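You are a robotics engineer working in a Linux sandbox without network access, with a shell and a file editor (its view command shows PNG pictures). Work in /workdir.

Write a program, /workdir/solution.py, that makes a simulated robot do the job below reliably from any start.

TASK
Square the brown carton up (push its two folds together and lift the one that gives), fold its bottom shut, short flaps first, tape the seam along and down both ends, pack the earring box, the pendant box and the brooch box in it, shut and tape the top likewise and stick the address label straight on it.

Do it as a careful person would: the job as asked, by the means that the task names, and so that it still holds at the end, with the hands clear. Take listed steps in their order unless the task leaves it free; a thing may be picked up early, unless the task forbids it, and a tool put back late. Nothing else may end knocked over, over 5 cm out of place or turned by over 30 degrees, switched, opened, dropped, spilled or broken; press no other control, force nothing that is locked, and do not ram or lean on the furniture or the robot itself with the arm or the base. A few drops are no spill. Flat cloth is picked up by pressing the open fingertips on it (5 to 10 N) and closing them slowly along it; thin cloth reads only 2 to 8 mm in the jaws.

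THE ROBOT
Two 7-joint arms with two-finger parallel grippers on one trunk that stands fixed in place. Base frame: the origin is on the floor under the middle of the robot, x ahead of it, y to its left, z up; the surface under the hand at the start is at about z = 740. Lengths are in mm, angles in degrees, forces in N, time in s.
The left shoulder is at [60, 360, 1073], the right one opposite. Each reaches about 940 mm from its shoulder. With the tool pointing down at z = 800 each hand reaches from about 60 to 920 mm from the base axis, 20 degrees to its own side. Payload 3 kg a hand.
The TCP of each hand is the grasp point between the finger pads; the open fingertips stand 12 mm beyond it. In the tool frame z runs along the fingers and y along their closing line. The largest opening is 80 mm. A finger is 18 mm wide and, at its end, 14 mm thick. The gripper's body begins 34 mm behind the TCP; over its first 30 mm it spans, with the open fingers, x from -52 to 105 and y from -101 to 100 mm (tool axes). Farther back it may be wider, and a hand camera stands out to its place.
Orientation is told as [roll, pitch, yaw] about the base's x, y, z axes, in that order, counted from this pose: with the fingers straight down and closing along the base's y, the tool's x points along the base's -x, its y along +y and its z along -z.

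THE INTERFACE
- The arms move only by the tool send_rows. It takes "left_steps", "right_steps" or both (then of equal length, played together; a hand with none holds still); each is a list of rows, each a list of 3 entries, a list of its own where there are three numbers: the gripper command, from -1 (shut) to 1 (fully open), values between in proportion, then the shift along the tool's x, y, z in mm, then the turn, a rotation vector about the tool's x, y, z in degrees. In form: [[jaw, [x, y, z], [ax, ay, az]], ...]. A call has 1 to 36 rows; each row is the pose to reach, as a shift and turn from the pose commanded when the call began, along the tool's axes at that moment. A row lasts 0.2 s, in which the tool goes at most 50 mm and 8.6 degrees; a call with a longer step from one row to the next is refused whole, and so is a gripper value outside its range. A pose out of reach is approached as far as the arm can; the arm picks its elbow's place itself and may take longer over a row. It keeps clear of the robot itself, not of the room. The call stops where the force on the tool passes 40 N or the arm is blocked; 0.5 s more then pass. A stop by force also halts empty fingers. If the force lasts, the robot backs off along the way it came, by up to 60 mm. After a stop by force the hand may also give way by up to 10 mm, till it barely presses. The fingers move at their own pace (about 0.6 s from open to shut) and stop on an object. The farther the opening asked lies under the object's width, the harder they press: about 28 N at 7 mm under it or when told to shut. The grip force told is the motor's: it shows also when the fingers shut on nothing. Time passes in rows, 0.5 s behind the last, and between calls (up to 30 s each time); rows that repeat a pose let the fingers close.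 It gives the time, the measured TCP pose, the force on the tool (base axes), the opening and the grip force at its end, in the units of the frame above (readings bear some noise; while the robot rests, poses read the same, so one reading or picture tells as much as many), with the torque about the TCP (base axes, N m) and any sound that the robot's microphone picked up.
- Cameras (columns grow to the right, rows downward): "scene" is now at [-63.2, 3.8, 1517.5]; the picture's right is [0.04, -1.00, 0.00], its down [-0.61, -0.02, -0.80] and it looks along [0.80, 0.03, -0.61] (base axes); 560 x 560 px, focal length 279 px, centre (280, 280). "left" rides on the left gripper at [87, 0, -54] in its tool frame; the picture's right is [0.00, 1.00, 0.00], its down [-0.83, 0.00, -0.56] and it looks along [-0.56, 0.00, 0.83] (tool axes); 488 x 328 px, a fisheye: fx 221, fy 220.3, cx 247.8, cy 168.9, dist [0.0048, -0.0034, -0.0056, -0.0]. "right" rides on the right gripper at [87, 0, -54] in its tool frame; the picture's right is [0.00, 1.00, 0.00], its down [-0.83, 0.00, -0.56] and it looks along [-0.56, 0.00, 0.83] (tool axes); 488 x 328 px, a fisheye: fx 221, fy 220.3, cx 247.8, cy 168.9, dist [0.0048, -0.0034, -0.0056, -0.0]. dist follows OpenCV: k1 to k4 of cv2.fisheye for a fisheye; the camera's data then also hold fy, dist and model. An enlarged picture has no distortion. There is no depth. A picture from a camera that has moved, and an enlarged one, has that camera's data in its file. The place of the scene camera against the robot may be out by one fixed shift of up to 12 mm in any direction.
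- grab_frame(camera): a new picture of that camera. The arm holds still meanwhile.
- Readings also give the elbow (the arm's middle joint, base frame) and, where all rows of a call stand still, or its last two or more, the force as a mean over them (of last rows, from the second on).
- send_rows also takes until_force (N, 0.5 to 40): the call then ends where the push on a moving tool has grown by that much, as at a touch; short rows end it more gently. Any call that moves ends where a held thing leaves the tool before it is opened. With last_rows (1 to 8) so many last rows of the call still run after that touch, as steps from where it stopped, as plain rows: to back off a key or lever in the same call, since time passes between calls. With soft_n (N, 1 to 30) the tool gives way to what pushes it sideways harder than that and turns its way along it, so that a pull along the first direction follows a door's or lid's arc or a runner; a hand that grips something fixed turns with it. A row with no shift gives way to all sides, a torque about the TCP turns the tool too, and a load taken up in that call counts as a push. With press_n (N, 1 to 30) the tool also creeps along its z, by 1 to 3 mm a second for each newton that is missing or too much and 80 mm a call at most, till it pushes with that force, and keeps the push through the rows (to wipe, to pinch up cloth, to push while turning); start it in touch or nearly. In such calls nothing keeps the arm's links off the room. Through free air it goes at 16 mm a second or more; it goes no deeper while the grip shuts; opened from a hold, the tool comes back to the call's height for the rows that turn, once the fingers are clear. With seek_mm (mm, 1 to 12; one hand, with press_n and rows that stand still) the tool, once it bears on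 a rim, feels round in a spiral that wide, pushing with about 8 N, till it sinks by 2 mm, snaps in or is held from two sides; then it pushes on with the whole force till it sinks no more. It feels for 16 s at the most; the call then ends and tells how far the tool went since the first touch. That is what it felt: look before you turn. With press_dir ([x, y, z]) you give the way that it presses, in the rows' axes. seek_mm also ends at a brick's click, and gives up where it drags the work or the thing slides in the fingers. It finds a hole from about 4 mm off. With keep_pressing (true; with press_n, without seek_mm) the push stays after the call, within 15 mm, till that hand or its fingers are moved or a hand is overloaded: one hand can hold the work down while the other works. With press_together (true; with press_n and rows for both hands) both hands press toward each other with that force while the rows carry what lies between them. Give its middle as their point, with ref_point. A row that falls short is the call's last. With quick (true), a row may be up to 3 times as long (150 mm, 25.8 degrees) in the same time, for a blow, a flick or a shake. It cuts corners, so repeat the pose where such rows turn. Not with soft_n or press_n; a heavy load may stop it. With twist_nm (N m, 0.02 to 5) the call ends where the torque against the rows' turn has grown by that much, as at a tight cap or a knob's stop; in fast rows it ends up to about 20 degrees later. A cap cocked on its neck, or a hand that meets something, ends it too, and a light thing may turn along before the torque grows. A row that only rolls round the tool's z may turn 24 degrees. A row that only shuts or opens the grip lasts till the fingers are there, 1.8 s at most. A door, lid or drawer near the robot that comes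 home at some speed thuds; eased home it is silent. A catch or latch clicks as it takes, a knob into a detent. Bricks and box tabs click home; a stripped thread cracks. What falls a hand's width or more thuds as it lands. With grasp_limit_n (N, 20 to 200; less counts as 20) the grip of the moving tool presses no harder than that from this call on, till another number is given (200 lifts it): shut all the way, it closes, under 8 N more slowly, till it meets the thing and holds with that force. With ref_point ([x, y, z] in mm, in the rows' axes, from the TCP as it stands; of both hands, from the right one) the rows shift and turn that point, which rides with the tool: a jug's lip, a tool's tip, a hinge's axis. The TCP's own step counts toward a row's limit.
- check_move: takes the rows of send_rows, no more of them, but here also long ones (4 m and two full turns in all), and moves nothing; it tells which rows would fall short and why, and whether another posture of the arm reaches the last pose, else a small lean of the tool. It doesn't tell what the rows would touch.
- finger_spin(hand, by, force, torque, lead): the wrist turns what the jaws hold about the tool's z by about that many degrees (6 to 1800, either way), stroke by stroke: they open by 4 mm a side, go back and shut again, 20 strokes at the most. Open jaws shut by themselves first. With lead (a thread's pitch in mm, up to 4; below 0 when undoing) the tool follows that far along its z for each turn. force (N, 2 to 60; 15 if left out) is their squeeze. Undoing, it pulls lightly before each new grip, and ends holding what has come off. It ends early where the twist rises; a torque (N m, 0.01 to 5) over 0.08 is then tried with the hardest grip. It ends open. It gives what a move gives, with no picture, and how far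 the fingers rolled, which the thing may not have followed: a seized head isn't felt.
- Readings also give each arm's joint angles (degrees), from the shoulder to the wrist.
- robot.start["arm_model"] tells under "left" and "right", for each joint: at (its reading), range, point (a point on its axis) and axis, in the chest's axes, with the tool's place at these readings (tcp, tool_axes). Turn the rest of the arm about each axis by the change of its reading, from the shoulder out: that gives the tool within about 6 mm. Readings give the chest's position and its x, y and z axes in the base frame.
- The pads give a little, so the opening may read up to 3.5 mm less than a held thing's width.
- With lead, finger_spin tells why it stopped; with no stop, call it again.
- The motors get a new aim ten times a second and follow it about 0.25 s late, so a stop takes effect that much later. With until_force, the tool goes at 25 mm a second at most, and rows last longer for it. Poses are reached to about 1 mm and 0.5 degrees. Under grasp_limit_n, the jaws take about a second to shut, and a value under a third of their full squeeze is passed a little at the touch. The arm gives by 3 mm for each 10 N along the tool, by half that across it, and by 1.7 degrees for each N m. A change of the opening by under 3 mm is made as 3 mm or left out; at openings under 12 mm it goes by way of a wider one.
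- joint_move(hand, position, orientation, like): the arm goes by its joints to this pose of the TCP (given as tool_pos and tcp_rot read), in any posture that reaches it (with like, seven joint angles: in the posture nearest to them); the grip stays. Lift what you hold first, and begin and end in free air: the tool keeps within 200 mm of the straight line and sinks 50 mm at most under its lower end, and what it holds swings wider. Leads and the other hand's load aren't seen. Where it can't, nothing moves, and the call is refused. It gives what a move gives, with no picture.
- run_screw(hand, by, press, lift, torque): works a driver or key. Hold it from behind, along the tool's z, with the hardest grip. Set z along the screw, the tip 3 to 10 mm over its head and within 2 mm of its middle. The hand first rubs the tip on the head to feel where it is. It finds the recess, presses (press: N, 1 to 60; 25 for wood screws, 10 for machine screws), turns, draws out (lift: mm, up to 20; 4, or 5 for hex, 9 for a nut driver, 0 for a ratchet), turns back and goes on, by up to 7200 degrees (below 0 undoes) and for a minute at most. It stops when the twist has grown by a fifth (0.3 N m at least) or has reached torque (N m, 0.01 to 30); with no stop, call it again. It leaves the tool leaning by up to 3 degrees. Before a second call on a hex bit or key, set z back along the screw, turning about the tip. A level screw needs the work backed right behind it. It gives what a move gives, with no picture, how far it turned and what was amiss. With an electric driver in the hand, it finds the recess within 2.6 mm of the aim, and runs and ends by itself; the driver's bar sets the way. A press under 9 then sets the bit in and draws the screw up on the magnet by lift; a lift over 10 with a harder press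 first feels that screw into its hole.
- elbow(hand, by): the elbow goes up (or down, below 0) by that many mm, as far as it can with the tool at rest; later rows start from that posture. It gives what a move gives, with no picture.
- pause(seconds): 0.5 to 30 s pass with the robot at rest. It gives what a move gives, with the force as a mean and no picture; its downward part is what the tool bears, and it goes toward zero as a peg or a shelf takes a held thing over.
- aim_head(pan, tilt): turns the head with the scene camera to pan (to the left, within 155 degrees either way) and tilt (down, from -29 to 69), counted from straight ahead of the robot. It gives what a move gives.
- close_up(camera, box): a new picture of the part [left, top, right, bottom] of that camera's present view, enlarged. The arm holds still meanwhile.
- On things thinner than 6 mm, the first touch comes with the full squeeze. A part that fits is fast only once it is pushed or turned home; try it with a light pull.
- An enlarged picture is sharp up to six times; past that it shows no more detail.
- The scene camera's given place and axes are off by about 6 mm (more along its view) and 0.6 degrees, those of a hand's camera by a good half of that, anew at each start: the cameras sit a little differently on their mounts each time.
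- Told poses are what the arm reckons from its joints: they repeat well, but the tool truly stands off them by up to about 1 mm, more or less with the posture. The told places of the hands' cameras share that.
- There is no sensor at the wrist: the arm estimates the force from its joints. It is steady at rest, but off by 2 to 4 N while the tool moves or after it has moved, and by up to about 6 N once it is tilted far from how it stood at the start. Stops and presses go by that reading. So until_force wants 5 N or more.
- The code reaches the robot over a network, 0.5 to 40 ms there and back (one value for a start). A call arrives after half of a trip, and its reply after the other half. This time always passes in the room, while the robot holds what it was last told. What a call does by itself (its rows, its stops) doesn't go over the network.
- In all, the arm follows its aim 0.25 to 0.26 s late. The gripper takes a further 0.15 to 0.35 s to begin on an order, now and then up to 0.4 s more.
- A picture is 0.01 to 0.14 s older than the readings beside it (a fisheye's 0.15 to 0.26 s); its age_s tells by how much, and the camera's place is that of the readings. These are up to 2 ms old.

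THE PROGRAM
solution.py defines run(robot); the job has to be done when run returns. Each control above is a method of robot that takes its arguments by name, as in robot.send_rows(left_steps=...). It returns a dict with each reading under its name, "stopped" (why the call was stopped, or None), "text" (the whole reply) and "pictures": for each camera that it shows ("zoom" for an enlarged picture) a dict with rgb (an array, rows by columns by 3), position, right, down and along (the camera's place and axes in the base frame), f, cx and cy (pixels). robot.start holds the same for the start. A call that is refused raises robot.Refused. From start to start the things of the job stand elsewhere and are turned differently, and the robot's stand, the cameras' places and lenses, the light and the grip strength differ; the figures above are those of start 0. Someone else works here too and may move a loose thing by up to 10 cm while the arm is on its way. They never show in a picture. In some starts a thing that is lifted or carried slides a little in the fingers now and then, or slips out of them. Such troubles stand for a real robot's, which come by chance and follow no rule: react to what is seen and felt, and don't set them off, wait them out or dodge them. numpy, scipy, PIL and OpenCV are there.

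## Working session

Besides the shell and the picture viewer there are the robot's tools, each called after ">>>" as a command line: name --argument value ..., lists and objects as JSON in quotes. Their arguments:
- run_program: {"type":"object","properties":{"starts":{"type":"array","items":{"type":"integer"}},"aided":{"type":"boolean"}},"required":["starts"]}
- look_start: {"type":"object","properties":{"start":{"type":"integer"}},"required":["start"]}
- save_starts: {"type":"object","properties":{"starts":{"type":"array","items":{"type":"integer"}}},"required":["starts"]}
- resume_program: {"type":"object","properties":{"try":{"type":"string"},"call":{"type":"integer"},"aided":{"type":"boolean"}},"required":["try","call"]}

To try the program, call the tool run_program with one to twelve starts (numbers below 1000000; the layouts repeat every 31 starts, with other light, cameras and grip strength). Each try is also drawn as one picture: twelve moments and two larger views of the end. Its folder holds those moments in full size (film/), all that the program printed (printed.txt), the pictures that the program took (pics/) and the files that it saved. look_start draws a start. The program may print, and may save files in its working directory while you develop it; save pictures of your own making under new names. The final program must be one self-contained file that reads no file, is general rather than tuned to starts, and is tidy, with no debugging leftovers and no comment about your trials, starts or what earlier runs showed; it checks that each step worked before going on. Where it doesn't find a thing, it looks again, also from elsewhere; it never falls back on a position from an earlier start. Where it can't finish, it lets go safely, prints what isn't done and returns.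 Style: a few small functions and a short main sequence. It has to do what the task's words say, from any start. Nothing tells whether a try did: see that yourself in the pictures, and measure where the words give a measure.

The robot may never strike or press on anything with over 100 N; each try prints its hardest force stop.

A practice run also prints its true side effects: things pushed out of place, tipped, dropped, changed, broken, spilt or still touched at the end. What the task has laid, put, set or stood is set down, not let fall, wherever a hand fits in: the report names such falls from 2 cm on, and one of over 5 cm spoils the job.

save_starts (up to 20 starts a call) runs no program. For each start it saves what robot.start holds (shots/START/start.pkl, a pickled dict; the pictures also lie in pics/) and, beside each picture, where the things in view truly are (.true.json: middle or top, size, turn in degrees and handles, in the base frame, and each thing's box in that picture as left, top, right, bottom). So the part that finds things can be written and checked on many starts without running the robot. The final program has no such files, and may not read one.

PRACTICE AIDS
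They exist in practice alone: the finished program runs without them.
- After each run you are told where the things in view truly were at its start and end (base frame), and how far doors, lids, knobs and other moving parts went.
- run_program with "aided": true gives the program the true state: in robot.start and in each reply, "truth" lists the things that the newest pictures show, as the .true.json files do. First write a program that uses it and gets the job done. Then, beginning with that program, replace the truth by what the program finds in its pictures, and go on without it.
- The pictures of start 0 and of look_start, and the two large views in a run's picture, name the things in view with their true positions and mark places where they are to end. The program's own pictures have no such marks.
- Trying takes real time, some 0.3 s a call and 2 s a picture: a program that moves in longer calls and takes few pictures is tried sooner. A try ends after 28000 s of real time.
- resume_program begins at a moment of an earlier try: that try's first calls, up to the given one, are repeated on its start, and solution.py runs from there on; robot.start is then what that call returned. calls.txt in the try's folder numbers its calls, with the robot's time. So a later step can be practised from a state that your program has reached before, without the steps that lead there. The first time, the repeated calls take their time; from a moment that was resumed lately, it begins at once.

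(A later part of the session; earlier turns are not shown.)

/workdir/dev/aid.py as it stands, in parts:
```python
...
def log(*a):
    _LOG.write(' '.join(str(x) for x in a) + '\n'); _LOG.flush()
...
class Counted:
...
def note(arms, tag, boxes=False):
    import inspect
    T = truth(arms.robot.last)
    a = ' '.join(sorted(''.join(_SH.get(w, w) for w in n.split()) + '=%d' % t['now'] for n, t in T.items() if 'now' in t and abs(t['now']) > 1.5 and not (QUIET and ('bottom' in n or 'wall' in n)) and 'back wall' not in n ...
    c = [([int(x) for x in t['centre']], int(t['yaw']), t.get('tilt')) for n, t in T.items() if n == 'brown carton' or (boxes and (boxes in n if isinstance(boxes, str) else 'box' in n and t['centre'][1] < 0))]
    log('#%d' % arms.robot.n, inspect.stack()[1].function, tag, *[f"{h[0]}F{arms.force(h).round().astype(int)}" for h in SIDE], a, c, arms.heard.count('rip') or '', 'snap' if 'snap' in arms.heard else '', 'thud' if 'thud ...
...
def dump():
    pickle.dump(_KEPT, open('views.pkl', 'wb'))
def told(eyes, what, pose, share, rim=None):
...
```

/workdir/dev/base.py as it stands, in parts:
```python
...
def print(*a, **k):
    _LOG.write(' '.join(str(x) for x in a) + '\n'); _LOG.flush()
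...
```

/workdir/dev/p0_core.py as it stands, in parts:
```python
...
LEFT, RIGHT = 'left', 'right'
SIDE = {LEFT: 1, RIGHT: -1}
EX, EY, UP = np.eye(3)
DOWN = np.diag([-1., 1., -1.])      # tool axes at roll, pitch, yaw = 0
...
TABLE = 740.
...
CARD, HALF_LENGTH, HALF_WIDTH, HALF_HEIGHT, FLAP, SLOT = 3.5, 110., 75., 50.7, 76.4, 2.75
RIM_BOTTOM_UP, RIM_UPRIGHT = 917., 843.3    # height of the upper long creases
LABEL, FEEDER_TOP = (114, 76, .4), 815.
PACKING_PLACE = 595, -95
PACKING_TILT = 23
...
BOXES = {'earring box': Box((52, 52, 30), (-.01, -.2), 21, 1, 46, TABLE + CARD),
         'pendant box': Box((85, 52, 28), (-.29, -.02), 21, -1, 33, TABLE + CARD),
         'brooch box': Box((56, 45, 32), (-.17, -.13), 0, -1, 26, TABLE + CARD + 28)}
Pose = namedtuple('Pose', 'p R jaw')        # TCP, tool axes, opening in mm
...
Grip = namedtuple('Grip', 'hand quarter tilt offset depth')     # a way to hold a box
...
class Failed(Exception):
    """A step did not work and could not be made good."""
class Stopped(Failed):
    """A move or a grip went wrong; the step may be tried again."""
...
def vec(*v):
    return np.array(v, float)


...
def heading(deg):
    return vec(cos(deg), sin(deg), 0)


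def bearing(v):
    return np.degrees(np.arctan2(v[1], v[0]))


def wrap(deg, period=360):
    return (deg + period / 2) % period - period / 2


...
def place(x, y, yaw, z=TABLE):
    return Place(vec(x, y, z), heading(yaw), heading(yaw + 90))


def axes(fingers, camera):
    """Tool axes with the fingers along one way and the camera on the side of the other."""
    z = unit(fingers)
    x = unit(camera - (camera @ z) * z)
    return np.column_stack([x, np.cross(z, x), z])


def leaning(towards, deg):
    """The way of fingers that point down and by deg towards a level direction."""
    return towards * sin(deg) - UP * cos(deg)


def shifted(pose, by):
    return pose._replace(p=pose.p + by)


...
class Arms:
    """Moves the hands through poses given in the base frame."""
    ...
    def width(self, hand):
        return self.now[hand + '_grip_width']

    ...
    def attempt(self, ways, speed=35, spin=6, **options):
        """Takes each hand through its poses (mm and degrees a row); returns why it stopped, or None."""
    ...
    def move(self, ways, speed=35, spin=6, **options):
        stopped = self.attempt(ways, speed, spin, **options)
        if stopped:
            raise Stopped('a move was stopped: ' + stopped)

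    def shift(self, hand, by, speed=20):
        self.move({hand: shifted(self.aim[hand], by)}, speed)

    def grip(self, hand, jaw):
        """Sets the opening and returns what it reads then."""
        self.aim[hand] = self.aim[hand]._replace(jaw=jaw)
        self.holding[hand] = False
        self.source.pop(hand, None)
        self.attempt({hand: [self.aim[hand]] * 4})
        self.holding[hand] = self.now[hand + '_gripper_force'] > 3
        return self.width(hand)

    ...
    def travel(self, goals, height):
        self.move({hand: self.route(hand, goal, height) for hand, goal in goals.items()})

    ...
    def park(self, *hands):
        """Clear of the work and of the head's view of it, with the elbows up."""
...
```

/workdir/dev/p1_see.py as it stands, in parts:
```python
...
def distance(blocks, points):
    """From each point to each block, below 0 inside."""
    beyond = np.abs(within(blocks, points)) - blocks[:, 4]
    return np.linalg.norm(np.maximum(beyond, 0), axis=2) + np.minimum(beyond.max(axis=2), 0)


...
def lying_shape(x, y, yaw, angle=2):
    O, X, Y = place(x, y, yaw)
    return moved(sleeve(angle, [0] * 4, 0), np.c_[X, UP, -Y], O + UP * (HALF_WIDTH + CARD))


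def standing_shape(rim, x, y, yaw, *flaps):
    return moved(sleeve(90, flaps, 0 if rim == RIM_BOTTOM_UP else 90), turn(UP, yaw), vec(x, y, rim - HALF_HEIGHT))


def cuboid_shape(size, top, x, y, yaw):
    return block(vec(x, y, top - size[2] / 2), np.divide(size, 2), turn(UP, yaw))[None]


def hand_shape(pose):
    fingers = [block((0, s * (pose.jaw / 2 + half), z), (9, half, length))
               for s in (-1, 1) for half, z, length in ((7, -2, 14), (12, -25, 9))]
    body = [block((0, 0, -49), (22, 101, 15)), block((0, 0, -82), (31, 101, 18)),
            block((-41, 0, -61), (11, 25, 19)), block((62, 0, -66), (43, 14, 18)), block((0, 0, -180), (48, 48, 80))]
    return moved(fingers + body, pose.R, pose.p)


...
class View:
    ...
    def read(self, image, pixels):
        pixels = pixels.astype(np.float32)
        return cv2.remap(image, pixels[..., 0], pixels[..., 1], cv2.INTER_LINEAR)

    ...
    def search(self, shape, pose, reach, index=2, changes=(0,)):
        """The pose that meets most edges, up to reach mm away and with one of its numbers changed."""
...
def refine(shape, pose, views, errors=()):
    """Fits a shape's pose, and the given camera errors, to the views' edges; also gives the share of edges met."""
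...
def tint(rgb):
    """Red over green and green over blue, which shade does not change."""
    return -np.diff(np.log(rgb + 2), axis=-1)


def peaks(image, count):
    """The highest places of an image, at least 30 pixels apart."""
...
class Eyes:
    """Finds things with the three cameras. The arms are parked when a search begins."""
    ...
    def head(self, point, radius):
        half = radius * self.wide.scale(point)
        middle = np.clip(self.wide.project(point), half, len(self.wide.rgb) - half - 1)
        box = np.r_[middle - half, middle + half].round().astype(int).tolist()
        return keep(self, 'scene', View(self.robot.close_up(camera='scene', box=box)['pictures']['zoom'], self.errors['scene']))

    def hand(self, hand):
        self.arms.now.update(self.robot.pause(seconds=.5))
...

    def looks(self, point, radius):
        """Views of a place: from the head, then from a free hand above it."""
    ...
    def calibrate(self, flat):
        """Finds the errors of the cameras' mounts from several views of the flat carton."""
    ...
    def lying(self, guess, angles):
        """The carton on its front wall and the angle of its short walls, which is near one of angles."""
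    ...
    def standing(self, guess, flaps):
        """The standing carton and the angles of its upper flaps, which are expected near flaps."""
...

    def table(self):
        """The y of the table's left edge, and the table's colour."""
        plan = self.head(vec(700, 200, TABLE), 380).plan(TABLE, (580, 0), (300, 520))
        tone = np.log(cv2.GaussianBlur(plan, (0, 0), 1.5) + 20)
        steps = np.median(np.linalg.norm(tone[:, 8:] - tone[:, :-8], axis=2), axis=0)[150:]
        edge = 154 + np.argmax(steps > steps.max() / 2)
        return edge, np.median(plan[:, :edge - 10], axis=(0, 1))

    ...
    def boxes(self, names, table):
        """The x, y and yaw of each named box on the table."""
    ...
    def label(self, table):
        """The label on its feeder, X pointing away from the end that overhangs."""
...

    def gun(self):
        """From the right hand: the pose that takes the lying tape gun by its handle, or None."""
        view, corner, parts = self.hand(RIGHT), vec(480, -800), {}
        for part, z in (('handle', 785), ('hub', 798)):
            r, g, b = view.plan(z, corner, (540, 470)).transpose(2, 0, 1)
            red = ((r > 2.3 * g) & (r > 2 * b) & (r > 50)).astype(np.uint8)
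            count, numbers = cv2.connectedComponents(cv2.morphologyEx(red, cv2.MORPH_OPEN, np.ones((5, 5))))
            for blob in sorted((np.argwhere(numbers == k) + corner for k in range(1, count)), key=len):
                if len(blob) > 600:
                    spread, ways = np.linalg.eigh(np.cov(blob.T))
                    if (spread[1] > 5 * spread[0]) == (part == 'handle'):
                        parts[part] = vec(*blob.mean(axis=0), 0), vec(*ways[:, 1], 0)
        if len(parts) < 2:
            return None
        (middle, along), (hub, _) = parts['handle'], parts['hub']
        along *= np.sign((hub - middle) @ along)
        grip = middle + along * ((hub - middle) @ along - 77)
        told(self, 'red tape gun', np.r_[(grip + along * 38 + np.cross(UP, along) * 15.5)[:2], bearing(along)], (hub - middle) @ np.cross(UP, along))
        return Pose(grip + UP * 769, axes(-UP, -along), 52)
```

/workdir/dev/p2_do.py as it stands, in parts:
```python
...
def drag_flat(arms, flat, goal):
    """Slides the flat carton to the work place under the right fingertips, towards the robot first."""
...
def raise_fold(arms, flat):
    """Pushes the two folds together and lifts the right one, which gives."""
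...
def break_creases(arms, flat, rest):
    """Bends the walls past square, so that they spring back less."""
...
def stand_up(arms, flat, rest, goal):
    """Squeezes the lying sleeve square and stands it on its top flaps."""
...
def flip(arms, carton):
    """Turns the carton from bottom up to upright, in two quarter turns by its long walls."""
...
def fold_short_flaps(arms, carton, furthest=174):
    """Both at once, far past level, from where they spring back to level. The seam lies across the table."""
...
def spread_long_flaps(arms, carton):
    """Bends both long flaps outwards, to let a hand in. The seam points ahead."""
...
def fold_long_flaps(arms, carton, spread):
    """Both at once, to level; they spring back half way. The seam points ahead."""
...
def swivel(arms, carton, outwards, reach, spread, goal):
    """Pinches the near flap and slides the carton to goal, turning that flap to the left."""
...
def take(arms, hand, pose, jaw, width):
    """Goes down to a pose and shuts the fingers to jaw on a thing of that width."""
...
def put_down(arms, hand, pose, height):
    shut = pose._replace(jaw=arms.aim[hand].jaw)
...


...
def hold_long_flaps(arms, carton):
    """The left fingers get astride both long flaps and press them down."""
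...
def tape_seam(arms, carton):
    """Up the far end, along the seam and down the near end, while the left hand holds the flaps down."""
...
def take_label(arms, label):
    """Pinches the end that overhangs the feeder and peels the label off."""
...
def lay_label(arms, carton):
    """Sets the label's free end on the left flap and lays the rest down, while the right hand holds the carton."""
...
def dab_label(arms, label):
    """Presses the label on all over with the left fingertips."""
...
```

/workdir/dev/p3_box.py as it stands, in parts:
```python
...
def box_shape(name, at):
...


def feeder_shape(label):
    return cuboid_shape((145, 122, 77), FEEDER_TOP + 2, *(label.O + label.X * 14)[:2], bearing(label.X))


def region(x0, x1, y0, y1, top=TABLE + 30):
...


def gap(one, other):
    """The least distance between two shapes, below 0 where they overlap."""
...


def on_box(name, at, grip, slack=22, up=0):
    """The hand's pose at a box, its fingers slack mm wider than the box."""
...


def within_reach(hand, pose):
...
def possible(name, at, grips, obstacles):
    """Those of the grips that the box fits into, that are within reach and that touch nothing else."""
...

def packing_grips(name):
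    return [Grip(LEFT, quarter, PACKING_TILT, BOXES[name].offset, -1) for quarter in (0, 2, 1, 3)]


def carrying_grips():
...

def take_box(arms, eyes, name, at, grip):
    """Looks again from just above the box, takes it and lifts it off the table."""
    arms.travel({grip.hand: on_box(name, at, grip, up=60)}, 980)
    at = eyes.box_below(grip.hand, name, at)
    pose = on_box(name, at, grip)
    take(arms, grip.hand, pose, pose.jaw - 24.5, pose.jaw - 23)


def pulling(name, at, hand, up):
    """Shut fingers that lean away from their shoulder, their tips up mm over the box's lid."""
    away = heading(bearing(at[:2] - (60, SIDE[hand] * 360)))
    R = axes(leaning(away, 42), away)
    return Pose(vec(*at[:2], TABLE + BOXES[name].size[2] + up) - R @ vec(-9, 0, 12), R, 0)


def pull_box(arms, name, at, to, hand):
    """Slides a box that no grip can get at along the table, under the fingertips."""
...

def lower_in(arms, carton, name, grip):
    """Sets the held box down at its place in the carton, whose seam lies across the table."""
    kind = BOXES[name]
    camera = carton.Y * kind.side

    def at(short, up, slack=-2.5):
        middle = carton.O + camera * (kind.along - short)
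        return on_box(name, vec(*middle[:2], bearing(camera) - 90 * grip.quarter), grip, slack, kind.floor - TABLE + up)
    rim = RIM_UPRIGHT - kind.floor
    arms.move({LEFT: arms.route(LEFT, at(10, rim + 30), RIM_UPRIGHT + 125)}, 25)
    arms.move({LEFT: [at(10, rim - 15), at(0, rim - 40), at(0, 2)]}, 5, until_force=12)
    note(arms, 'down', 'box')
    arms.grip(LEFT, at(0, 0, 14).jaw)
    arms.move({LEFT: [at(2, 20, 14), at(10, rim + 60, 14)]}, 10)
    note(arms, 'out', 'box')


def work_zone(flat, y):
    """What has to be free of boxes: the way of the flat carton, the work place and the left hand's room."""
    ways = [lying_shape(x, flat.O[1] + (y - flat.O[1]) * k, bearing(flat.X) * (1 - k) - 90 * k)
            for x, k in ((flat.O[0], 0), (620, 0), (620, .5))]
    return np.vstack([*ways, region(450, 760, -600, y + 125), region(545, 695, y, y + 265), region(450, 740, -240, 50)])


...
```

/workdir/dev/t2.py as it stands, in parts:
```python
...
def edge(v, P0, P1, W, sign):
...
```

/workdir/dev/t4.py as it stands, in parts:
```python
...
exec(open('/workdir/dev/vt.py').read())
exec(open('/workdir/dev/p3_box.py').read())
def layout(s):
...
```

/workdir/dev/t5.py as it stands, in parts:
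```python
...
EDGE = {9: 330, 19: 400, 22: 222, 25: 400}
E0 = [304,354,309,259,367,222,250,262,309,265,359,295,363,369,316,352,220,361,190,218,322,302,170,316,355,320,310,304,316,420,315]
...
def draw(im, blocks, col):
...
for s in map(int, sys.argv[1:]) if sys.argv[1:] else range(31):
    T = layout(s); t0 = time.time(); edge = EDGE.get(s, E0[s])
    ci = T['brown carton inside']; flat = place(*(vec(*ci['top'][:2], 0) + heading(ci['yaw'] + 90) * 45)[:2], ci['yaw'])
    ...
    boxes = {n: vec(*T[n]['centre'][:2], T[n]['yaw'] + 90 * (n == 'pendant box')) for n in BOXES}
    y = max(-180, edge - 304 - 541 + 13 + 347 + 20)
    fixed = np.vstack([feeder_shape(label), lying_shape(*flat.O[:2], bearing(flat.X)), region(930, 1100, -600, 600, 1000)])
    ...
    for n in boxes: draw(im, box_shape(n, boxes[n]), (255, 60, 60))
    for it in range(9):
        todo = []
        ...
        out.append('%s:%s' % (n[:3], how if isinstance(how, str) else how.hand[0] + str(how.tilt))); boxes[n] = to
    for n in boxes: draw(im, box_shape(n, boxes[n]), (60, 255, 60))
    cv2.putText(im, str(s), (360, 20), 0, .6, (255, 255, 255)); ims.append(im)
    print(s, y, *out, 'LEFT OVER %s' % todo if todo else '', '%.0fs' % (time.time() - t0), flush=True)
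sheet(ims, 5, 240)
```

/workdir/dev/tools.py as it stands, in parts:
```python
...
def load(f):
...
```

View /workdir/m.png

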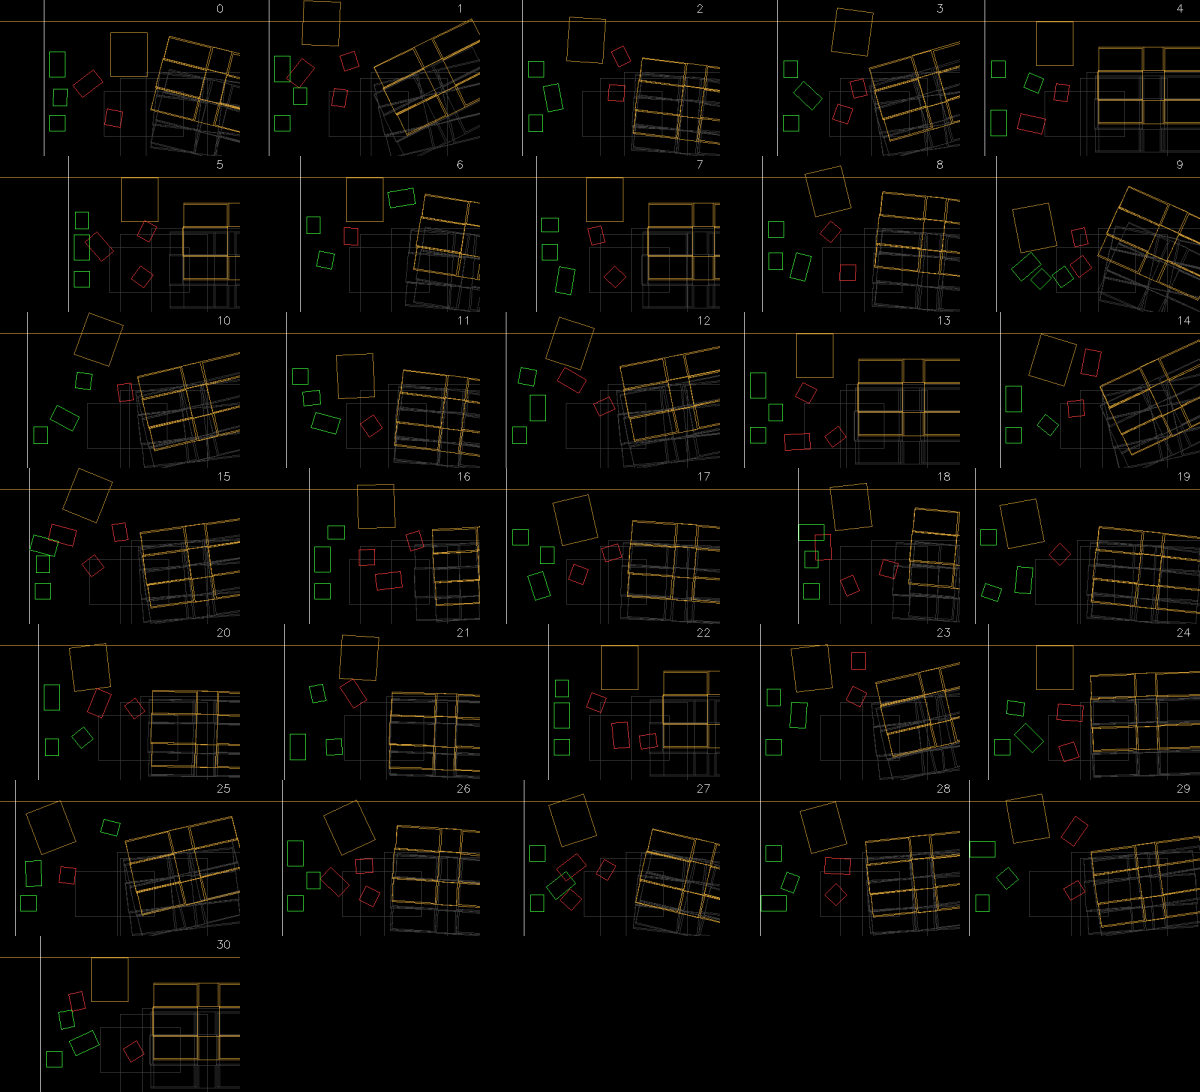

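```bash
cd /workdir; python3 - <<'E'
s=open('dev/p3_box.py').read()
a=s.index('def packing_grips'); b=s.index('def take_box'); c=s.index('def pulling'); d=s.index('def lower_in'); e=s.index('def work_zone')
new=s[:a]+'''def pulling(name, at, grip, up):
    """Shut fingers that lean away from their shoulder, their tips up mm over the box's lid."""
    away = bearing(at[:2] - (60, SIDE[grip.hand] * 360))
    R = axes(leaning(heading(away), grip.tilt), heading(away + 90 * grip.quarter))
    lowest = vec(-9, -13.5, -12) * np.sign(R[2].round(2))
    return Pose(vec(*at[:2], TABLE + BOXES[name].size[2] + up) - R @ lowest, R, 0)


def work_zone(flat, y):
    """What has to be free of boxes: the way of the flat carton, the work place and the left hand's room."""
    ways = [lying_shape(x, flat.O[1] + (y - flat.O[1]) * k, bearing(flat.X) * (1 - k) - 90 * k)
            for x, k in ((flat.O[0], 0), (620, 0), (620, .5))]
    return np.vstack([*ways, region(450, 765, -600, y + 125), region(450, 730, y, y + 200),
                      region(450, 680, y, y + 250), region(450, 740, -240, 50)])


class Layout:
    """Plans how to get the boxes out of a zone and to where they can be picked up for packing."""

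    def __init__(self, label, edge, carton, zone):
        self.edge, self.zone = edge, zone
        fixed = [feeder_shape(label), region(930, 1100, -600, 600, 1000)]
        self.now = np.vstack([*fixed, carton])
        self.later = np.vstack([*fixed, standing_shape(RIM_UPRIGHT, *PACKING_PLACE, -90, -46, 0, -46, 0)])

    def packing_grips(self, name, boxes):
        rest = [box_shape(other, boxes[other]) for other in list(BOXES)[list(BOXES).index(name) + 1:] if other in boxes]
        grips = [Grip(LEFT, quarter, PACKING_TILT, BOXES[name].offset, -1) for quarter in (0, 2, 1, 3)]
        return possible(name, boxes[name], grips, np.vstack([self.later, *rest]))

    def misplaced(self, boxes):
        return [name for name, at in boxes.items()
                if gap(box_shape(name, at), self.zone) < 0 or not any(self.packing_grips(name, boxes))]

    def obstacles(self, name, boxes):
        return np.vstack([self.now] + [box_shape(*other) for other in boxes.items() if other[0] != name])

    def spots(self, name, boxes):
        """Free places and turns for a box, those with room about them and far to the left first."""
        taken = np.vstack([self.obstacles(name, boxes), self.zone, region(0, 1100, self.edge, 900)])
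        grid = np.array([(x, y, TABLE + 15) for x in range(590, 800, 15) for y in range(self.edge - 42, -40, -12)])
        room = distance(taken, grid).min(axis=1)
        for n in np.argsort(-np.minimum(room, 42) - grid[:, 1] / 20 + grid[:, 0] / 200):
            turned = (vec(*grid[n, :2], yaw) for yaw in (0, 90, 180, 270, 45, 135, 225, 315) if room[n] > 32)
            yield from (at for at in turned if gap(box_shape(name, at), taken) > 10)

    def carries(self, boxes):
        """Each box, grip and new place that leave fewer boxes misplaced."""
        wrong = self.misplaced(boxes)
        ways = [Grip(hand, quarter, tilt, 0, 6 - tilt / 8) for hand, tilt, quarter in product(SIDE, (0, 25, 45), range(4))]
        for name in sorted(boxes, key=lambda name: name not in wrong) if wrong else ():
            obstacles = self.obstacles(name, boxes)
            grips = list(possible(name, boxes[name], ways, obstacles))
            for to in self.spots(name, boxes) if grips else ():
                if set(self.misplaced({**boxes, name: to})) < set(wrong):
                    yield from ((name, grip, to) for grip in possible(name, to, grips, obstacles))

    def pulls(self, boxes):
        """Each misplaced box, way to press on it and nearer place to slide it to."""
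        ways = [Grip(hand, quarter, tilt, 0, 0) for hand in SIDE for quarter, tilt in ((0, 42), (1, 22), (3, 22))]
        for name, way, grip in product(self.misplaced(boxes), (150, 180, 120, 210, 90), ways):
            at, obstacles = boxes[name], self.obstacles(name, boxes)
            path = [at + heading(way) * far for far in (10, 30, 50, 70)]
            if path[-1][0] > 590 and path[-1][1] < self.edge - 55 and within_reach(grip.hand, pulling(name, at, grip, 0)):
                shapes = [np.vstack([box_shape(name, to), hand_shape(pulling(name, to, grip, 0))]) for to in path]
                if gap(np.vstack(shapes), obstacles) > 2:
                    yield name, grip, path[-1]


'''+s[b:c]+'''def pull_box(arms, name, at, grip, to):
    """Slides a box that no grip can get at along the table, under the fingertips."""
    arms.travel({grip.hand: pulling(name, at, grip, 15)}, 980)
    arms.move({grip.hand: pulling(name, at, grip, -3)}, 3)
    note(arms, 'on lid', 'box')
    arms.move({grip.hand: [pulling(name, to, grip, -3), pulling(name, to, grip, 40)]}, 8)


'''+s[d:e].rstrip()+'\n'
open('dev/p3_box.py','w').write(new)
s=open('dev/t5.py').read()
a=s.index("    for it in range(9)"); b=s.index("    for n in boxes: draw(im, box_shape(n, boxes[n]), (60, 255")
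s=s[:a]+'''    lay = Layout(label, edge, lying_shape(*flat.O[:2], bearing(flat.X)), zone)
    for it in range(9):
        p = next(lay.carries(boxes), None); q = p or next(lay.pulls(boxes), None)
        if not q: break
        n, g, to = q; out.append('%s:%s%s%d' % (n[:3], '' if p else 'PULL', g.hand[0], g.tilt)); boxes[n] = to
    todo = lay.misplaced(boxes)
'''+s[b:]
s=s.replace("edge = EDGE.get(s, E0[s])","edge = int(EDGE.get(s, E0[s]))")
open('dev/t5.py','w').write(s)
E
timeout 570 python3 dev/t5.py
```

```text
0 -161 ear:l0 pen:l0  0s
1 -111 ear:l25 pen:l0 bro:l0  0s
2 -156 ear:l0 bro:l45  0s
3 -180 ear:l0 bro:l0  0s
4 -98 bro:l0  0s
5 -180 ear:l0 bro:PULLl42 bro:l0  13s
6 -180 bro:l25 LEFT OVER ['pendant box'] 21s
7 -180 ear:l0 bro:l25  0s
8 -156 ear:l0 bro:l45  0s
9 -135 ear:l0 bro:PULLl22 bro:PULLl42 LEFT OVER ['earring box', 'pendant box', 'brooch box'] 8s
10 -106 bro:l0  0s
11 -170 ear:l25  0s
12 -102 bro:l0 pen:PULLl42  45s
13 -96 pen:l0 bro:l0  0s
14 -149 ear:l0 pen:PULLl22 pen:PULLl22 pen:PULLl42 LEFT OVER ['pendant box'] 105s
15 -113 ear:l0 bro:l25 pen:PULLl42  34s
16 -180 ear:l0 pen:l0 bro:l45  0s
17 -104 ear:l0 bro:l0  0s
18 -180 ear:l0 pen:l0 bro:l25  0s
19 -65 ear:l0  0s
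20 -143 bro:l0 pen:PULLl42 pen:l0  26s
21 -163 pen:PULLl42 pen:l0  28s
22 -180 ear:l25 pen:l25 bro:l0  0s
23 -149 ear:PULLl42 ear:l0 LEFT OVER ['brooch box'] 28s
24 -110 ear:l0 pen:l45  1s
25 -65  0s
26 -155 ear:l0 pen:l0 bro:l0  0s
27 -161 bro:l0 pen:PULLl42  18s
28 -149 ear:l0 pen:PULLl42 pen:l0  21s
29 -45 bro:l0 pen:PULLl22 pen:PULLl42 pen:l0  51s
30 -150 ear:l0 bro:PULLl42  15s
```

```bash
cd /workdir; python3 - <<'E'
s=open('dev/p3_box.py').read()
s=s.replace("((0, 42), (1, 22), (3, 22))","((0, 42), (1, 35), (3, 35))")
s=s.replace("+ up) - R @ lowest, R, 0)","+ up) - heading(away) * 12 - R @ lowest, R, 0)")
s=s.replace("""        for name in sorted(boxes, key=lambda name: name not in wrong) if wrong else ():
            obstacles = self.obstacles(name, boxes)
            grips = list(possible(name, boxes[name], ways, obstacles))
            for to in self.spots(name, boxes) if grips else ():
""","""        for name in boxes:
            obstacles, others = self.obstacles(name, boxes), {n: at for n, at in boxes.items() if n != name}
            grips = list(possible(name, boxes[name], ways, obstacles))
            for to in self.spots(name, boxes) if grips and self.misplaced(others) != wrong else ():
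""")
open('dev/p3_box.py','w').write(s)
E
timeout 570 python3 dev/t5.py
```

```text
0 -161 ear:l0 pen:l0  1s
1 -111 ear:l25 pen:l0 bro:l0  1s
2 -156 ear:l0 bro:l45  1s
3 -180 ear:l0 bro:l0  1s
4 -98 bro:l0  1s
5 -180 ear:l0 bro:PULLl42 bro:l0  1s
6 -180 bro:l25 pen:PULLr35 pen:r45  4s
7 -180 ear:l0 bro:l25  1s
8 -156 ear:l0 bro:l45  1s
9 -135 ear:l0 bro:PULLr42 bro:PULLl42 LEFT OVER ['earring box', 'pendant box', 'brooch box'] 6s
10 -106 bro:l0  0s
11 -170 ear:l25  0s
12 -102 bro:l0 pen:PULLl42  1s
13 -96 pen:l0 bro:l0  1s
14 -149 ear:l0 pen:PULLr42 pen:PULLr42 pen:PULLl42 LEFT OVER ['pendant box'] 1s
15 -113 ear:l0 bro:l25 pen:PULLl42  1s
16 -180 ear:l0 pen:l0 bro:l45  1s
17 -104 ear:l0 bro:l0  1s
18 -180 ear:l0 pen:l0 bro:l25  1s
19 -65 ear:l0  0s
20 -143 bro:l0 pen:PULLl42 pen:l0  1s
21 -163 pen:PULLl42 pen:l0  1s
22 -180 ear:l25 pen:l25 bro:l0  1s
23 -149 ear:PULLl42 ear:l0 bro:PULLl35 bro:PULLl35 bro:PULLl42 bro:l0  1s
24 -110 ear:l0 pen:l45  1s
25 -65  0s
26 -155 ear:l0 pen:l0 bro:l0  1s
27 -161 bro:l0 pen:PULLl42  1s
28 -149 ear:l0 pen:PULLl42 pen:l0  1s
29 -45 bro:l0 pen:PULLl35 pen:PULLl42 pen:l0  1s
30 -150 ear:l0 bro:PULLl42  1s
```

```bash
cd /workdir; sed -i 's/sheet(ims, 5, 240)/sheet(ims, 3, 400) if len(ims) < 10 else sheet(ims, 5, 240)/' dev/t5.py; python3 dev/t5.py 9 14 23 20 21 28
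```

```text
9 -135 ear:l0 bro:PULLr42 bro:PULLl42 LEFT OVER ['earring box', 'pendant box', 'brooch box'] 6s
14 -149 ear:l0 pen:PULLr42 pen:PULLr42 pen:PULLl42 LEFT OVER ['pendant box'] 1s
23 -149 ear:PULLl42 ear:l0 bro:PULLl35 bro:PULLl35 bro:PULLl42 bro:l0  1s
20 -143 bro:l0 pen:PULLl42 pen:l0  1s
21 -163 pen:PULLl42 pen:l0  1s
28 -149 ear:l0 pen:PULLl42 pen:l0  1s
```

View /workdir/m.png

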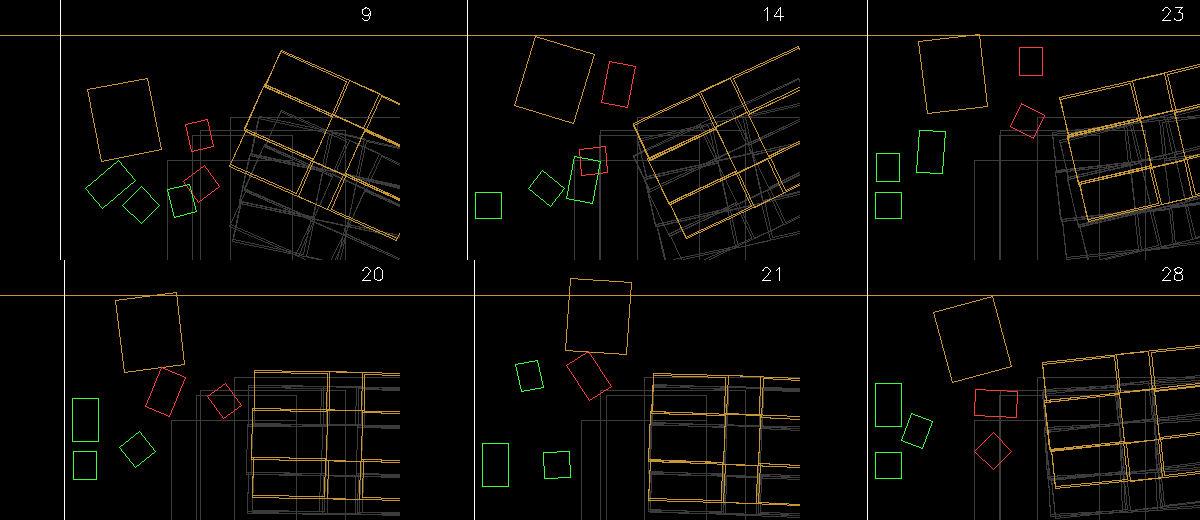

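```bash
cd /workdir; python3 - <<'E'
s=open('dev/p3_box.py').read()
s=s.replace("""    return cuboid_shape((145, 122, 77), FEEDER_TOP + 2, *(label.O + label.X * 14)[:2], bearing(label.X))
""","""    return np.vstack([cuboid_shape(size, FEEDER_TOP, *(label.O + label.X * behind)[:2], bearing(label.X))
                      for size, behind in (((118, 122, 75), 30), ((114, 76, 20), 0))])
""")
a=s.index("    def carries"); b=s.index("def take_box")
s=s[:a]+'''    def carrying_grips(self, name, boxes):
        grips = [Grip(hand, quarter, tilt, 0, 6 - tilt / 8) for hand, tilt, quarter in product(SIDE, (0, 25, 45), range(4))]
        return list(possible(name, boxes[name], grips, self.obstacles(name, boxes)))

    def carries(self, boxes):
        """Each box, grip and new place that leave fewer boxes misplaced."""
        wrong = self.misplaced(boxes)
        for name in sorted(boxes, key=lambda name: -BOXES[name].size[0]):
            grips, others = self.carrying_grips(name, boxes), {n: at for n, at in boxes.items() if n != name}
            for to in self.spots(name, boxes) if grips and self.misplaced(others) != wrong else ():
                if set(self.misplaced({**boxes, name: to})) < set(wrong):
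                    yield from ((name, grip, to) for grip in possible(name, to, grips, self.obstacles(name, boxes)))

    def pulls(self, boxes):
        """Each misplaced box, way to press on it and nearer place to slide it to, the most helpful first."""
        found = []
        for name, way, hand, (quarter, tilt) in product(self.misplaced(boxes), (150, 180, 120, 210, 90), SIDE,
                                                        ((0, 42), (1, 35), (3, 35))):
            grip, path = Grip(hand, quarter, tilt, 0, 0), [boxes[name] + heading(way) * far for far in (10, 30, 50, 70)]
            shapes = [np.vstack([box_shape(name, at), hand_shape(pulling(name, at, grip, 0))]) for at in path]
            if (path[-1][0] > 590 and path[-1][1] < self.edge - 55 and within_reach(hand, pulling(name, boxes[name], grip, 0))
                    and gap(np.vstack(shapes), self.obstacles(name, boxes)) > 2):
                found.append((name, grip, path[-1]))
        return sorted(found, key=lambda pull: not self.carrying_grips(pull[0], {**boxes, pull[0]: pull[2]}))


'''+s[b:]
open('dev/p3_box.py','w').write(s)
E
sed -i 's/next(lay.pulls(boxes), None)/next(iter(lay.pulls(boxes)), None)/' dev/t5.py; timeout 570 python3 dev/t5.py | tr '\n' '|'
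```

```text
0 -161 pen:l0 ear:l0  1s|1 -111 pen:l0 bro:l0 ear:l25  1s|2 -156 bro:l45 ear:l0  1s|3 -180 bro:l0 ear:l0  1s|4 -98 bro:l0  1s|5 -180 ear:l0 bro:PULLl42 bro:l0  3s|6 -180 bro:l25 pen:PULLr35 pen:r45  4s|7 -180 bro:l25 ear:l0  1s|8 -156 bro:l25 ear:l0  1s|9 -135 bro:r45 ear:PULLl42 LEFT OVER ['earring box', 'pendant box'] 3s|10 -106 bro:l0  0s|11 -170 ear:l25  1s|12 -102 bro:l0  0s|13 -96 pen:l0 bro:l0  0s|14 -149 ear:l0 pen:PULLr42 pen:PULLr42 pen:l0  2s|15 -113 bro:l25 ear:l0  1s|16 -180 pen:l0 bro:r25 ear:l0  1s|17 -104 bro:l0 ear:l0  1s|18 -180 pen:l0 bro:l0 ear:l0  1s|19 -65 ear:l0  0s|20 -143 bro:l0 pen:PULLl42 pen:l0  1s|21 -163 pen:PULLl42 pen:l0  1s|22 -180 pen:l25 bro:l0 ear:l25  1s|23 -149 ear:PULLl42 ear:l0 bro:PULLl35 bro:l45  4s|24 -110 pen:l45 ear:l0  1s|25 -65  0s|26 -155 pen:l0 bro:l0 ear:l0  1s|27 -161 bro:l0 pen:PULLl42  1s|28 -149 ear:l0 pen:PULLl42 pen:l0  2s|29 -45 bro:l0 pen:PULLl35 pen:l0  1s|30 -150 ear:l0 bro:PULLl42  1s|
```

```bash
cd /workdir; python3 - <<'E'
s=open('dev/p3_box.py').read()
s=s.replace("""        for name, way, hand, (quarter, tilt) in product(self.misplaced(boxes), (150, 180, 120, 210, 90), SIDE,
                                                        ((0, 42), (1, 35), (3, 35))):
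            grip, path = Grip(hand, quarter, tilt, 0, 0), [boxes[name] + heading(way) * far for far in (10, 30, 50, 70)]
""","""        for far, name, way, hand, (quarter, tilt) in product((70, 35), self.misplaced(boxes), (150, 180, 120, 210, 90),
                                                             SIDE, ((0, 42), (1, 35), (3, 35))):
            grip, path = Grip(hand, quarter, tilt, 0, 0), boxes[name] + np.linspace(10, far, 4)[:, None] * heading(way)
""")
open('dev/p3_box.py','w').write(s)
import pickle
t=pickle.load(open('runs/055_start9/cal.pkl','rb'))['truth']; print({k:v.get('centre') for k,v in t.items() if 'carton' not in k})
E
python3 dev/t5.py 9 5 6 14 23 29; ls runs/055_start9 runs/055_start9/pics | head -30
```

```text
{'earring box': [632.0, 47.0, 755.0], 'pendant box': [631.0, 229.0, 754.0], 'brooch box': [729.0, 51.0, 756.0], 'address label': [747.0, 199.0, 815.0], 'label feeder': [772.0, 203.0, 777.0], 'red tape gun': [801.0, -549.0, 769.0]}
9 -135 bro:r45 ear:PULLl42 ear:PULLl42 pen:PULLl42 pen:l0 LEFT OVER ['earring box'] 16s
5 -180 ear:l0 bro:PULLl42 bro:l0  5s
6 -180 bro:l25 pen:PULLr35 pen:r45  5s
14 -149 ear:l0 pen:PULLr42 pen:PULLr42 pen:l0  4s
23 -149 ear:PULLl42 ear:l0 bro:PULLl35 bro:l45  7s
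29 -45 bro:l0 pen:PULLl35 pen:l0  2s
runs/055_start9:
cal.pkl
calls.txt
film
film.png
log.txt
pics
printed.txt
solution.py

runs/055_start9/pics:
000_left.json
000_left.png
000_right.json
000_right.png
000_scene.json
000_scene.png
002_scene.json
002_scene.png
003_scene.json
003_scene.png
004_zoom.json
004_zoom.png
005_zoom.json
005_zoom.png
008_right.json
008_right.png
012_right.json
012_right.png
016_right.json
```

View /workdir/m.png

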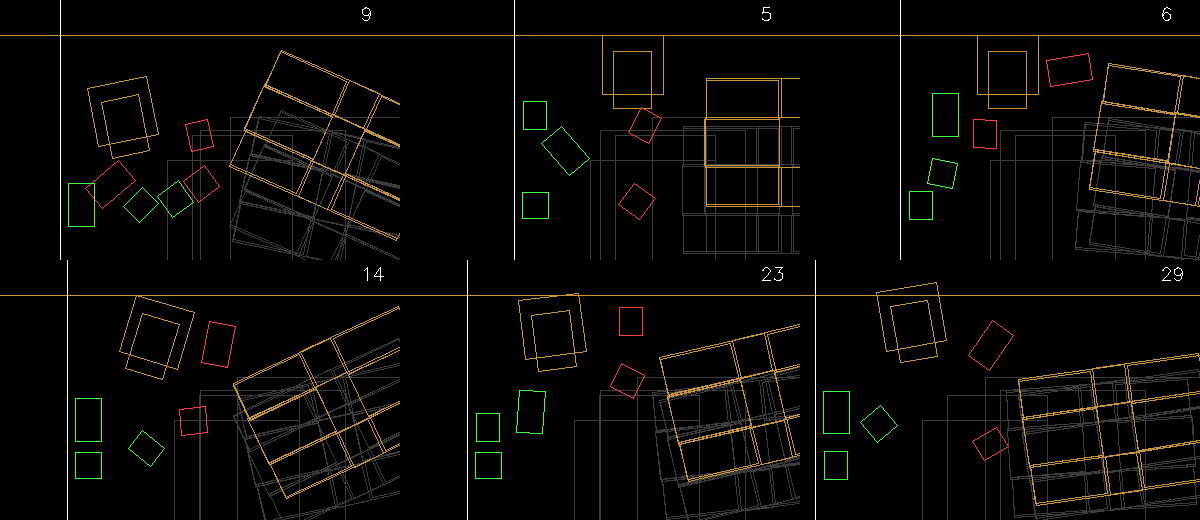

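```bash
cd /workdir; sed -i 's/((118, 122, 75), 30)/((122, 120, 75), 26)/' dev/p3_box.py; sed -i 's/y = max(-180, edge - 304 - 541 + 13 + 347 + 20)/y = max(-180, edge - 304 - 541 + 13 + 347 + 20) if s != 9 else -180/' dev/t5.py; python3 dev/t5.py 9
python3 - <<'E'
s=open('dev/p1_see.py').read()
a=s.index("    def table(self):"); b=s.index("    def gun(self):")
s=s[:a]+'''    def table_edge(self):
        """The y of the table's left edge."""
        plan = self.head(vec(700, 200, TABLE), 380).plan(TABLE, (580, 0), (300, 520))
        tone = np.log(cv2.GaussianBlur(plan, (0, 0), 1.5) + 20)
        steps = np.median(np.linalg.norm(tone[:, 8:] - tone[:, :-8], axis=2), axis=0)[150:]
        return 154 + int(np.argmax(steps > steps.max() / 2))

    def cuboid(self, view, size, top, likeness, turns):
        """The best fit of a cuboid where the colour on the plane of its top is likest, and its share of edges."""
        corner, shape = vec(500, -280), partial(cuboid_shape, size, top)
        table = view.plan(TABLE, (560, 0), (320, 180)).reshape(-1, 3)
        plan = cv2.GaussianBlur(view.plan(top, corner, (460, 720)), (0, 0), 1.5)
        like = likeness(plan, np.median(table[table.any(axis=1)], axis=0)).astype(np.float32)
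        like = cv2.blur(like, (int(min(size[:2]) * .7),) * 2) - cv2.blur(like, (int(max(size[:2]) * 2.4),) * 2)
        fits = [refine(shape, view.search(shape, vec(*corner + peak, 0), 20, 2, turns), [view])
                for peak in peaks(like, 3) if like[tuple(peak.astype(int))] > max(.12, like.max() / 2)]
        return max(fits, key=lambda fit: fit[1], default=(None, 0))

    def box(self, view, name):
        kind = BOXES[name]

        def likeness(rgb, table):
            off = np.linalg.norm(tint(rgb) - tint(table) - kind.tint, axis=2)
            return np.exp(-(off / .09) ** 2) * (rgb[..., 1] > 1.15 * table[1])
        pose, share = self.cuboid(view, kind.size, TABLE + kind.size[2], likeness, range(0, 180, 6))
        told(self, name, pose, share)
        return pose if share > .62 else None

    def boxes(self, names):
        """The x, y and yaw of each named box on the table."""
        found = {}
        for view in self.looks(vec(720, 100, TABLE), 360):
            poses = {name: self.box(view, name) for name in names if name not in found}
            found.update({name: pose for name, pose in poses.items() if pose is not None})
            if len(found) == len(names):
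                return {name: found[name] for name in names}
        raise Failed('not to be seen: ' + ', '.join(name for name in names if name not in found))

    def box_below(self, hand, name, guess):
        """A box as the hand that is about to take it sees it."""
        view, shape = self.hand(hand), partial(box_shape, name)
        pose, share = refine(shape, view.search(shape, guess, 12, 2, range(-8, 9, 2)), [view])
        told(self, name, pose, share)
        if share < .6:
            raise Stopped(f'the {name} is no longer where it was')
        return pose

    def label(self):
        """The label on its feeder, X pointing away from the end that overhangs."""
        def likeness(rgb, table):
            return rgb.min(axis=2) > 1.9 * table[1]
        for view in self.looks(vec(820, 120, FEEDER_TOP), 280):
            pose, share = self.cuboid(view, LABEL, FEEDER_TOP, likeness, range(-48, 49, 4))
            told(self, 'address label', pose, share)
            if share > .7:
                return place(*pose, FEEDER_TOP)
        raise Failed('the label is not to be seen')

'''+s[b:]
s=s.replace("    def gun(self):\n","    def gun_below(self):\n")
s=s.rstrip()+'''

    def gun(self):
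        """The pose that takes the tape gun; the right hand ends above it."""
        for x, y in ((680, -550), (640, -450), (640, -650), (760, -500)):
            self.arms.travel({RIGHT: Pose(vec(x, y, 1020), DOWN, 52)}, 1020)
            grip = self.gun_below()
            while grip:
                self.arms.move({RIGHT: shifted(grip, UP * 200 - grip.R[:, 0] * 20)})
                last, grip = grip, self.gun_below()
                if grip and np.linalg.norm(grip.p - last.p) < 15:
                    return grip
        raise Failed('the tape gun is not to be seen')
'''
open('dev/p1_see.py','w').write(s)
E
cat > dev/p4_job.py <<'E'


# --------------------------------------------------------------------- job

def check(condition, trouble):
    if not condition:
        raise Stopped(trouble)


def near(carton, goal, mm, degrees):
    return np.linalg.norm(carton.O - goal.O) < mm and abs(wrap(bearing(carton.X) - bearing(goal.X))) < degrees


class Job:
    """The steps. Each begins and ends with the hands parked and the carton just seen."""

    def __init__(self, robot):
        self.arms = Arms(robot)
        self.eyes = Eyes(self.arms)
        self.carton, self.angles = place(700, -200, -90), [2]
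        self.unpacked = list(BOXES)

    def do(self, step, *arguments):
        """Tries a step until its check holds."""
        for tries_left in range(4, -1, -1):
            try:
                log('== #%d' % self.arms.robot.n, step.__name__, *arguments)
                return step(*arguments)
            except Stopped as trouble:
                note(self.arms, 'TROUBLE %s' % trouble); self.eyes.head(vec(680, -100, 800), 450)
                if not tries_left:
                    raise
                self.let_go()
                self.look()

    def let_go(self):
        """Backs both hands off and puts what they carry back where it was."""
        arms = self.arms
        for hand in SIDE:
            if hand not in arms.source or arms.now[hand + '_gripper_force'] < 3 or arms.width(hand) < 10:
                arms.grip(hand, arms.width(hand) + 12)
            arms.attempt({hand: shifted(arms.aim[hand], UP * 30 - arms.aim[hand].R[:, 2] * 30)}, 8)
        for hand, pose in list(arms.source.items()):
            put_down(arms, hand, pose, 1000)

    def look(self, carton=None, angles=None):
        """Parks the hands and finds the carton, which is expected as given or as last seen."""
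        self.arms.park()
        carton, angles = carton or self.carton, self.angles if angles is None else angles
        if carton.O[2] == TABLE:
            self.carton, self.angle = self.eyes.lying(carton, angles)
            self.angles = angles
        else:
            self.carton, self.angles = self.eyes.standing(carton, angles)

    def look_round(self):
        self.look()
        check(self.eyes.calibrate(self.carton), 'the cameras do not agree')
        self.edge, self.label = self.eyes.table_edge(), self.eyes.label()
        gun = self.eyes.gun()
        self.y = max(-180, (gun.p - gun.R[:, 0] * 77 + gun.R[:, 1] * 25)[1] + 347)
        log('   edge', self.edge, 'y', self.y)
        self.look()

    def arrange_boxes(self, zone):
        """Moves boxes until none is in the zone and each can be picked up for packing."""
        arms, (x, y, z), yaw = self.arms, self.carton.O, bearing(self.carton.X)
        carton = lying_shape(x, y, yaw, self.angle) if z == TABLE else standing_shape(z, x, y, yaw, *self.angles)
        layout = Layout(self.label, self.edge, carton, zone)
        for _ in range(10):
            boxes = self.eyes.boxes(self.unpacked)
            carry = next(layout.carries(boxes), None)
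            name, grip, to = carry or next(iter(layout.pulls(boxes)), (None,) * 3)
            if not name:
                break
            log('   plan', name, 'carry' if carry else 'pull', tuple(grip), to)
            if carry:
                take_box(arms, self.eyes, name, boxes[name], grip)
                put_down(arms, grip.hand, on_box(name, to, grip), 870)
            else:
                pull_box(arms, name, boxes[name], grip, to)
            self.look()
        return layout, boxes

    def make_room(self):
        flat = self.carton if self.carton.O[2] == TABLE else place(620, self.y, -90)
        self.arrange_boxes(work_zone(flat, self.y))

    def bring_near(self):
        goal = place(620, self.y, -90)
        self.make_room()
        drag_flat(self.arms, self.carton, goal)
        self.look(goal)
        check(near(self.carton, goal, 20, 6), 'the flat carton does not follow the fingers')

    def open_up(self):
        self.make_room()
        self.angles = range(2, 45, 3)
        if self.angle < 15:
            raise_fold(self.arms, self.carton)
            self.look()
        check(self.angle > 15, 'the fold does not rise')

    def square_up(self):
        self.angles = range(15, 100, 4)
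        break_creases(self.arms, self.carton, self.angle)
        self.look()
        check(self.angle > 58, 'the walls spring back')

    def stand(self):
        self.make_room()
        stand_up(self.arms, self.carton, self.angle, (640, self.y))
        self.look(place(640, self.y, -90, RIM_BOTTOM_UP), [0] * 4)

    def shut_short_flaps(self):
        fold_short_flaps(self.arms, self.carton)
        self.look(None, [self.angles[0], 88, self.angles[2], 88])
        check(min(self.angles[1::2]) > 78, 'the short flaps spring back')

    def turn_seam_ahead(self):
        goal, spread = place(630, self.y, 0, self.carton.O[2]), -self.angles[0]
        swivel(self.arms, self.carton, -self.carton.Y, HALF_WIDTH, spread, goal.O[:2])
        self.look(goal, self.angles[[2, 3, 0, 1]])
        check(near(self.carton, goal, 25, 8), 'the carton does not turn')

    def shut_long_flaps(self):
        fold_long_flaps(self.arms, self.carton, max(0, -min(self.angles[::2])))
        self.look(None, [42, 90, 42, 90])
        check(min(self.angles[::2]) > 33, 'the long flaps spring back')

    def tape(self):
        arms, home = self.arms, self.eyes.gun()
        take(arms, RIGHT, home, 0, 22)
        arms.move({RIGHT: Pose(vec(620, home.p[1], 1000), DOWN, 0)}, 25)
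        self.carton, self.angles = self.eyes.standing(self.carton, self.angles)
        hold_long_flaps(arms, self.carton)
        tape_seam(arms, self.carton)
        arms.move({RIGHT: Pose(vec(620, home.p[1], 1000), DOWN, 0)}, 25)
        put_down(arms, RIGHT, home, 0)
        self.look(None, [90] * 4)
        check(min(self.angles) > 80, 'the tape does not hold the flaps down')

    def turn_upright(self):
        self.make_room()
        flip(self.arms, self.carton)
        self.look(self.carton._replace(O=vec(*self.carton.O[:2], RIM_UPRIGHT)), [0] * 4)

    def open_wide(self):
        spread_long_flaps(self.arms, self.carton)
        self.look(None, [-46, 0, -46, 0])
        check(max(self.angles[::2]) < -35, 'the long flaps spring back')

    def turn_for_packing(self):
        goal = place(*PACKING_PLACE, -90, RIM_UPRIGHT)
        self.make_room()
        swivel(self.arms, self.carton, -self.carton.X, HALF_LENGTH, -self.angles[3], PACKING_PLACE)
        self.look(goal, self.angles)
        check(near(self.carton, goal, 25, 8), 'the carton does not turn')

    def pack(self, name):
        layout, boxes = self.arrange_boxes(region(450, 680, -240, 20))
        grip = next(layout.packing_grips(name, boxes), None)
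        check(grip, f'the {name} cannot be got at')
        take_box(self.arms, self.eyes, name, boxes[name], grip)
        self.arms.shift(LEFT, UP * 190, 25)
        self.carton, self.angles = self.eyes.standing(self.carton, self.angles)
        lower_in(self.arms, self.carton, name, grip)
        self.unpacked.remove(name)
        self.look()

    def stick_label(self):
        take_label(self.arms, self.eyes.label())
        lay_label(self.arms, self.carton)
        self.look()
        dab_label(self.arms, self.carton._replace(O=self.carton.O + self.carton.Y * 35 + UP * 2))
        self.look()


def run(robot):
    job = Job(Counted(robot))
    shut = [job.shut_short_flaps, job.turn_seam_ahead, job.shut_long_flaps]
    stages = {'square the carton up': [job.look_round, job.bring_near, job.open_up, job.square_up, job.stand],
              'fold the bottom shut': shut,
              'tape the bottom': [job.tape],
              'pack the boxes': [job.turn_upright, job.open_wide, job.turn_for_packing,
                                 *(partial(job.pack, name) for name in BOXES)],
              'fold the top shut': shut,
              'tape the top': [job.tape],
              'stick the label on': [job.stick_label]}
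    for n, steps in enumerate(stages.values()):
        try:
            for step in steps:
                if isinstance(step, partial): step.__name__ = 'pack ' + step.args[0]
                job.do(step)
        except (Failed, robot.Refused) as trouble:
            print(f'Stopped because {trouble}. Not done:', ', '.join(list(stages)[n:]))
            break
        finally:
            dump()
E
cat > mp.sh <<'E'
#!/bin/bash
cd /workdir/dev; cat p0_core.py p1_see.py p2_do.py p3_box.py p4_job.py aid.py "$@" > /workdir/solution.py; python3 -c "exec(open('/workdir/solution.py').read())"
E
./mp.sh
```

```text
9 -180 bro:r45 ear:PULLl42 ear:PULLl42 pen:PULLl42 pen:l0 LEFT OVER ['earring box'] 31s
```

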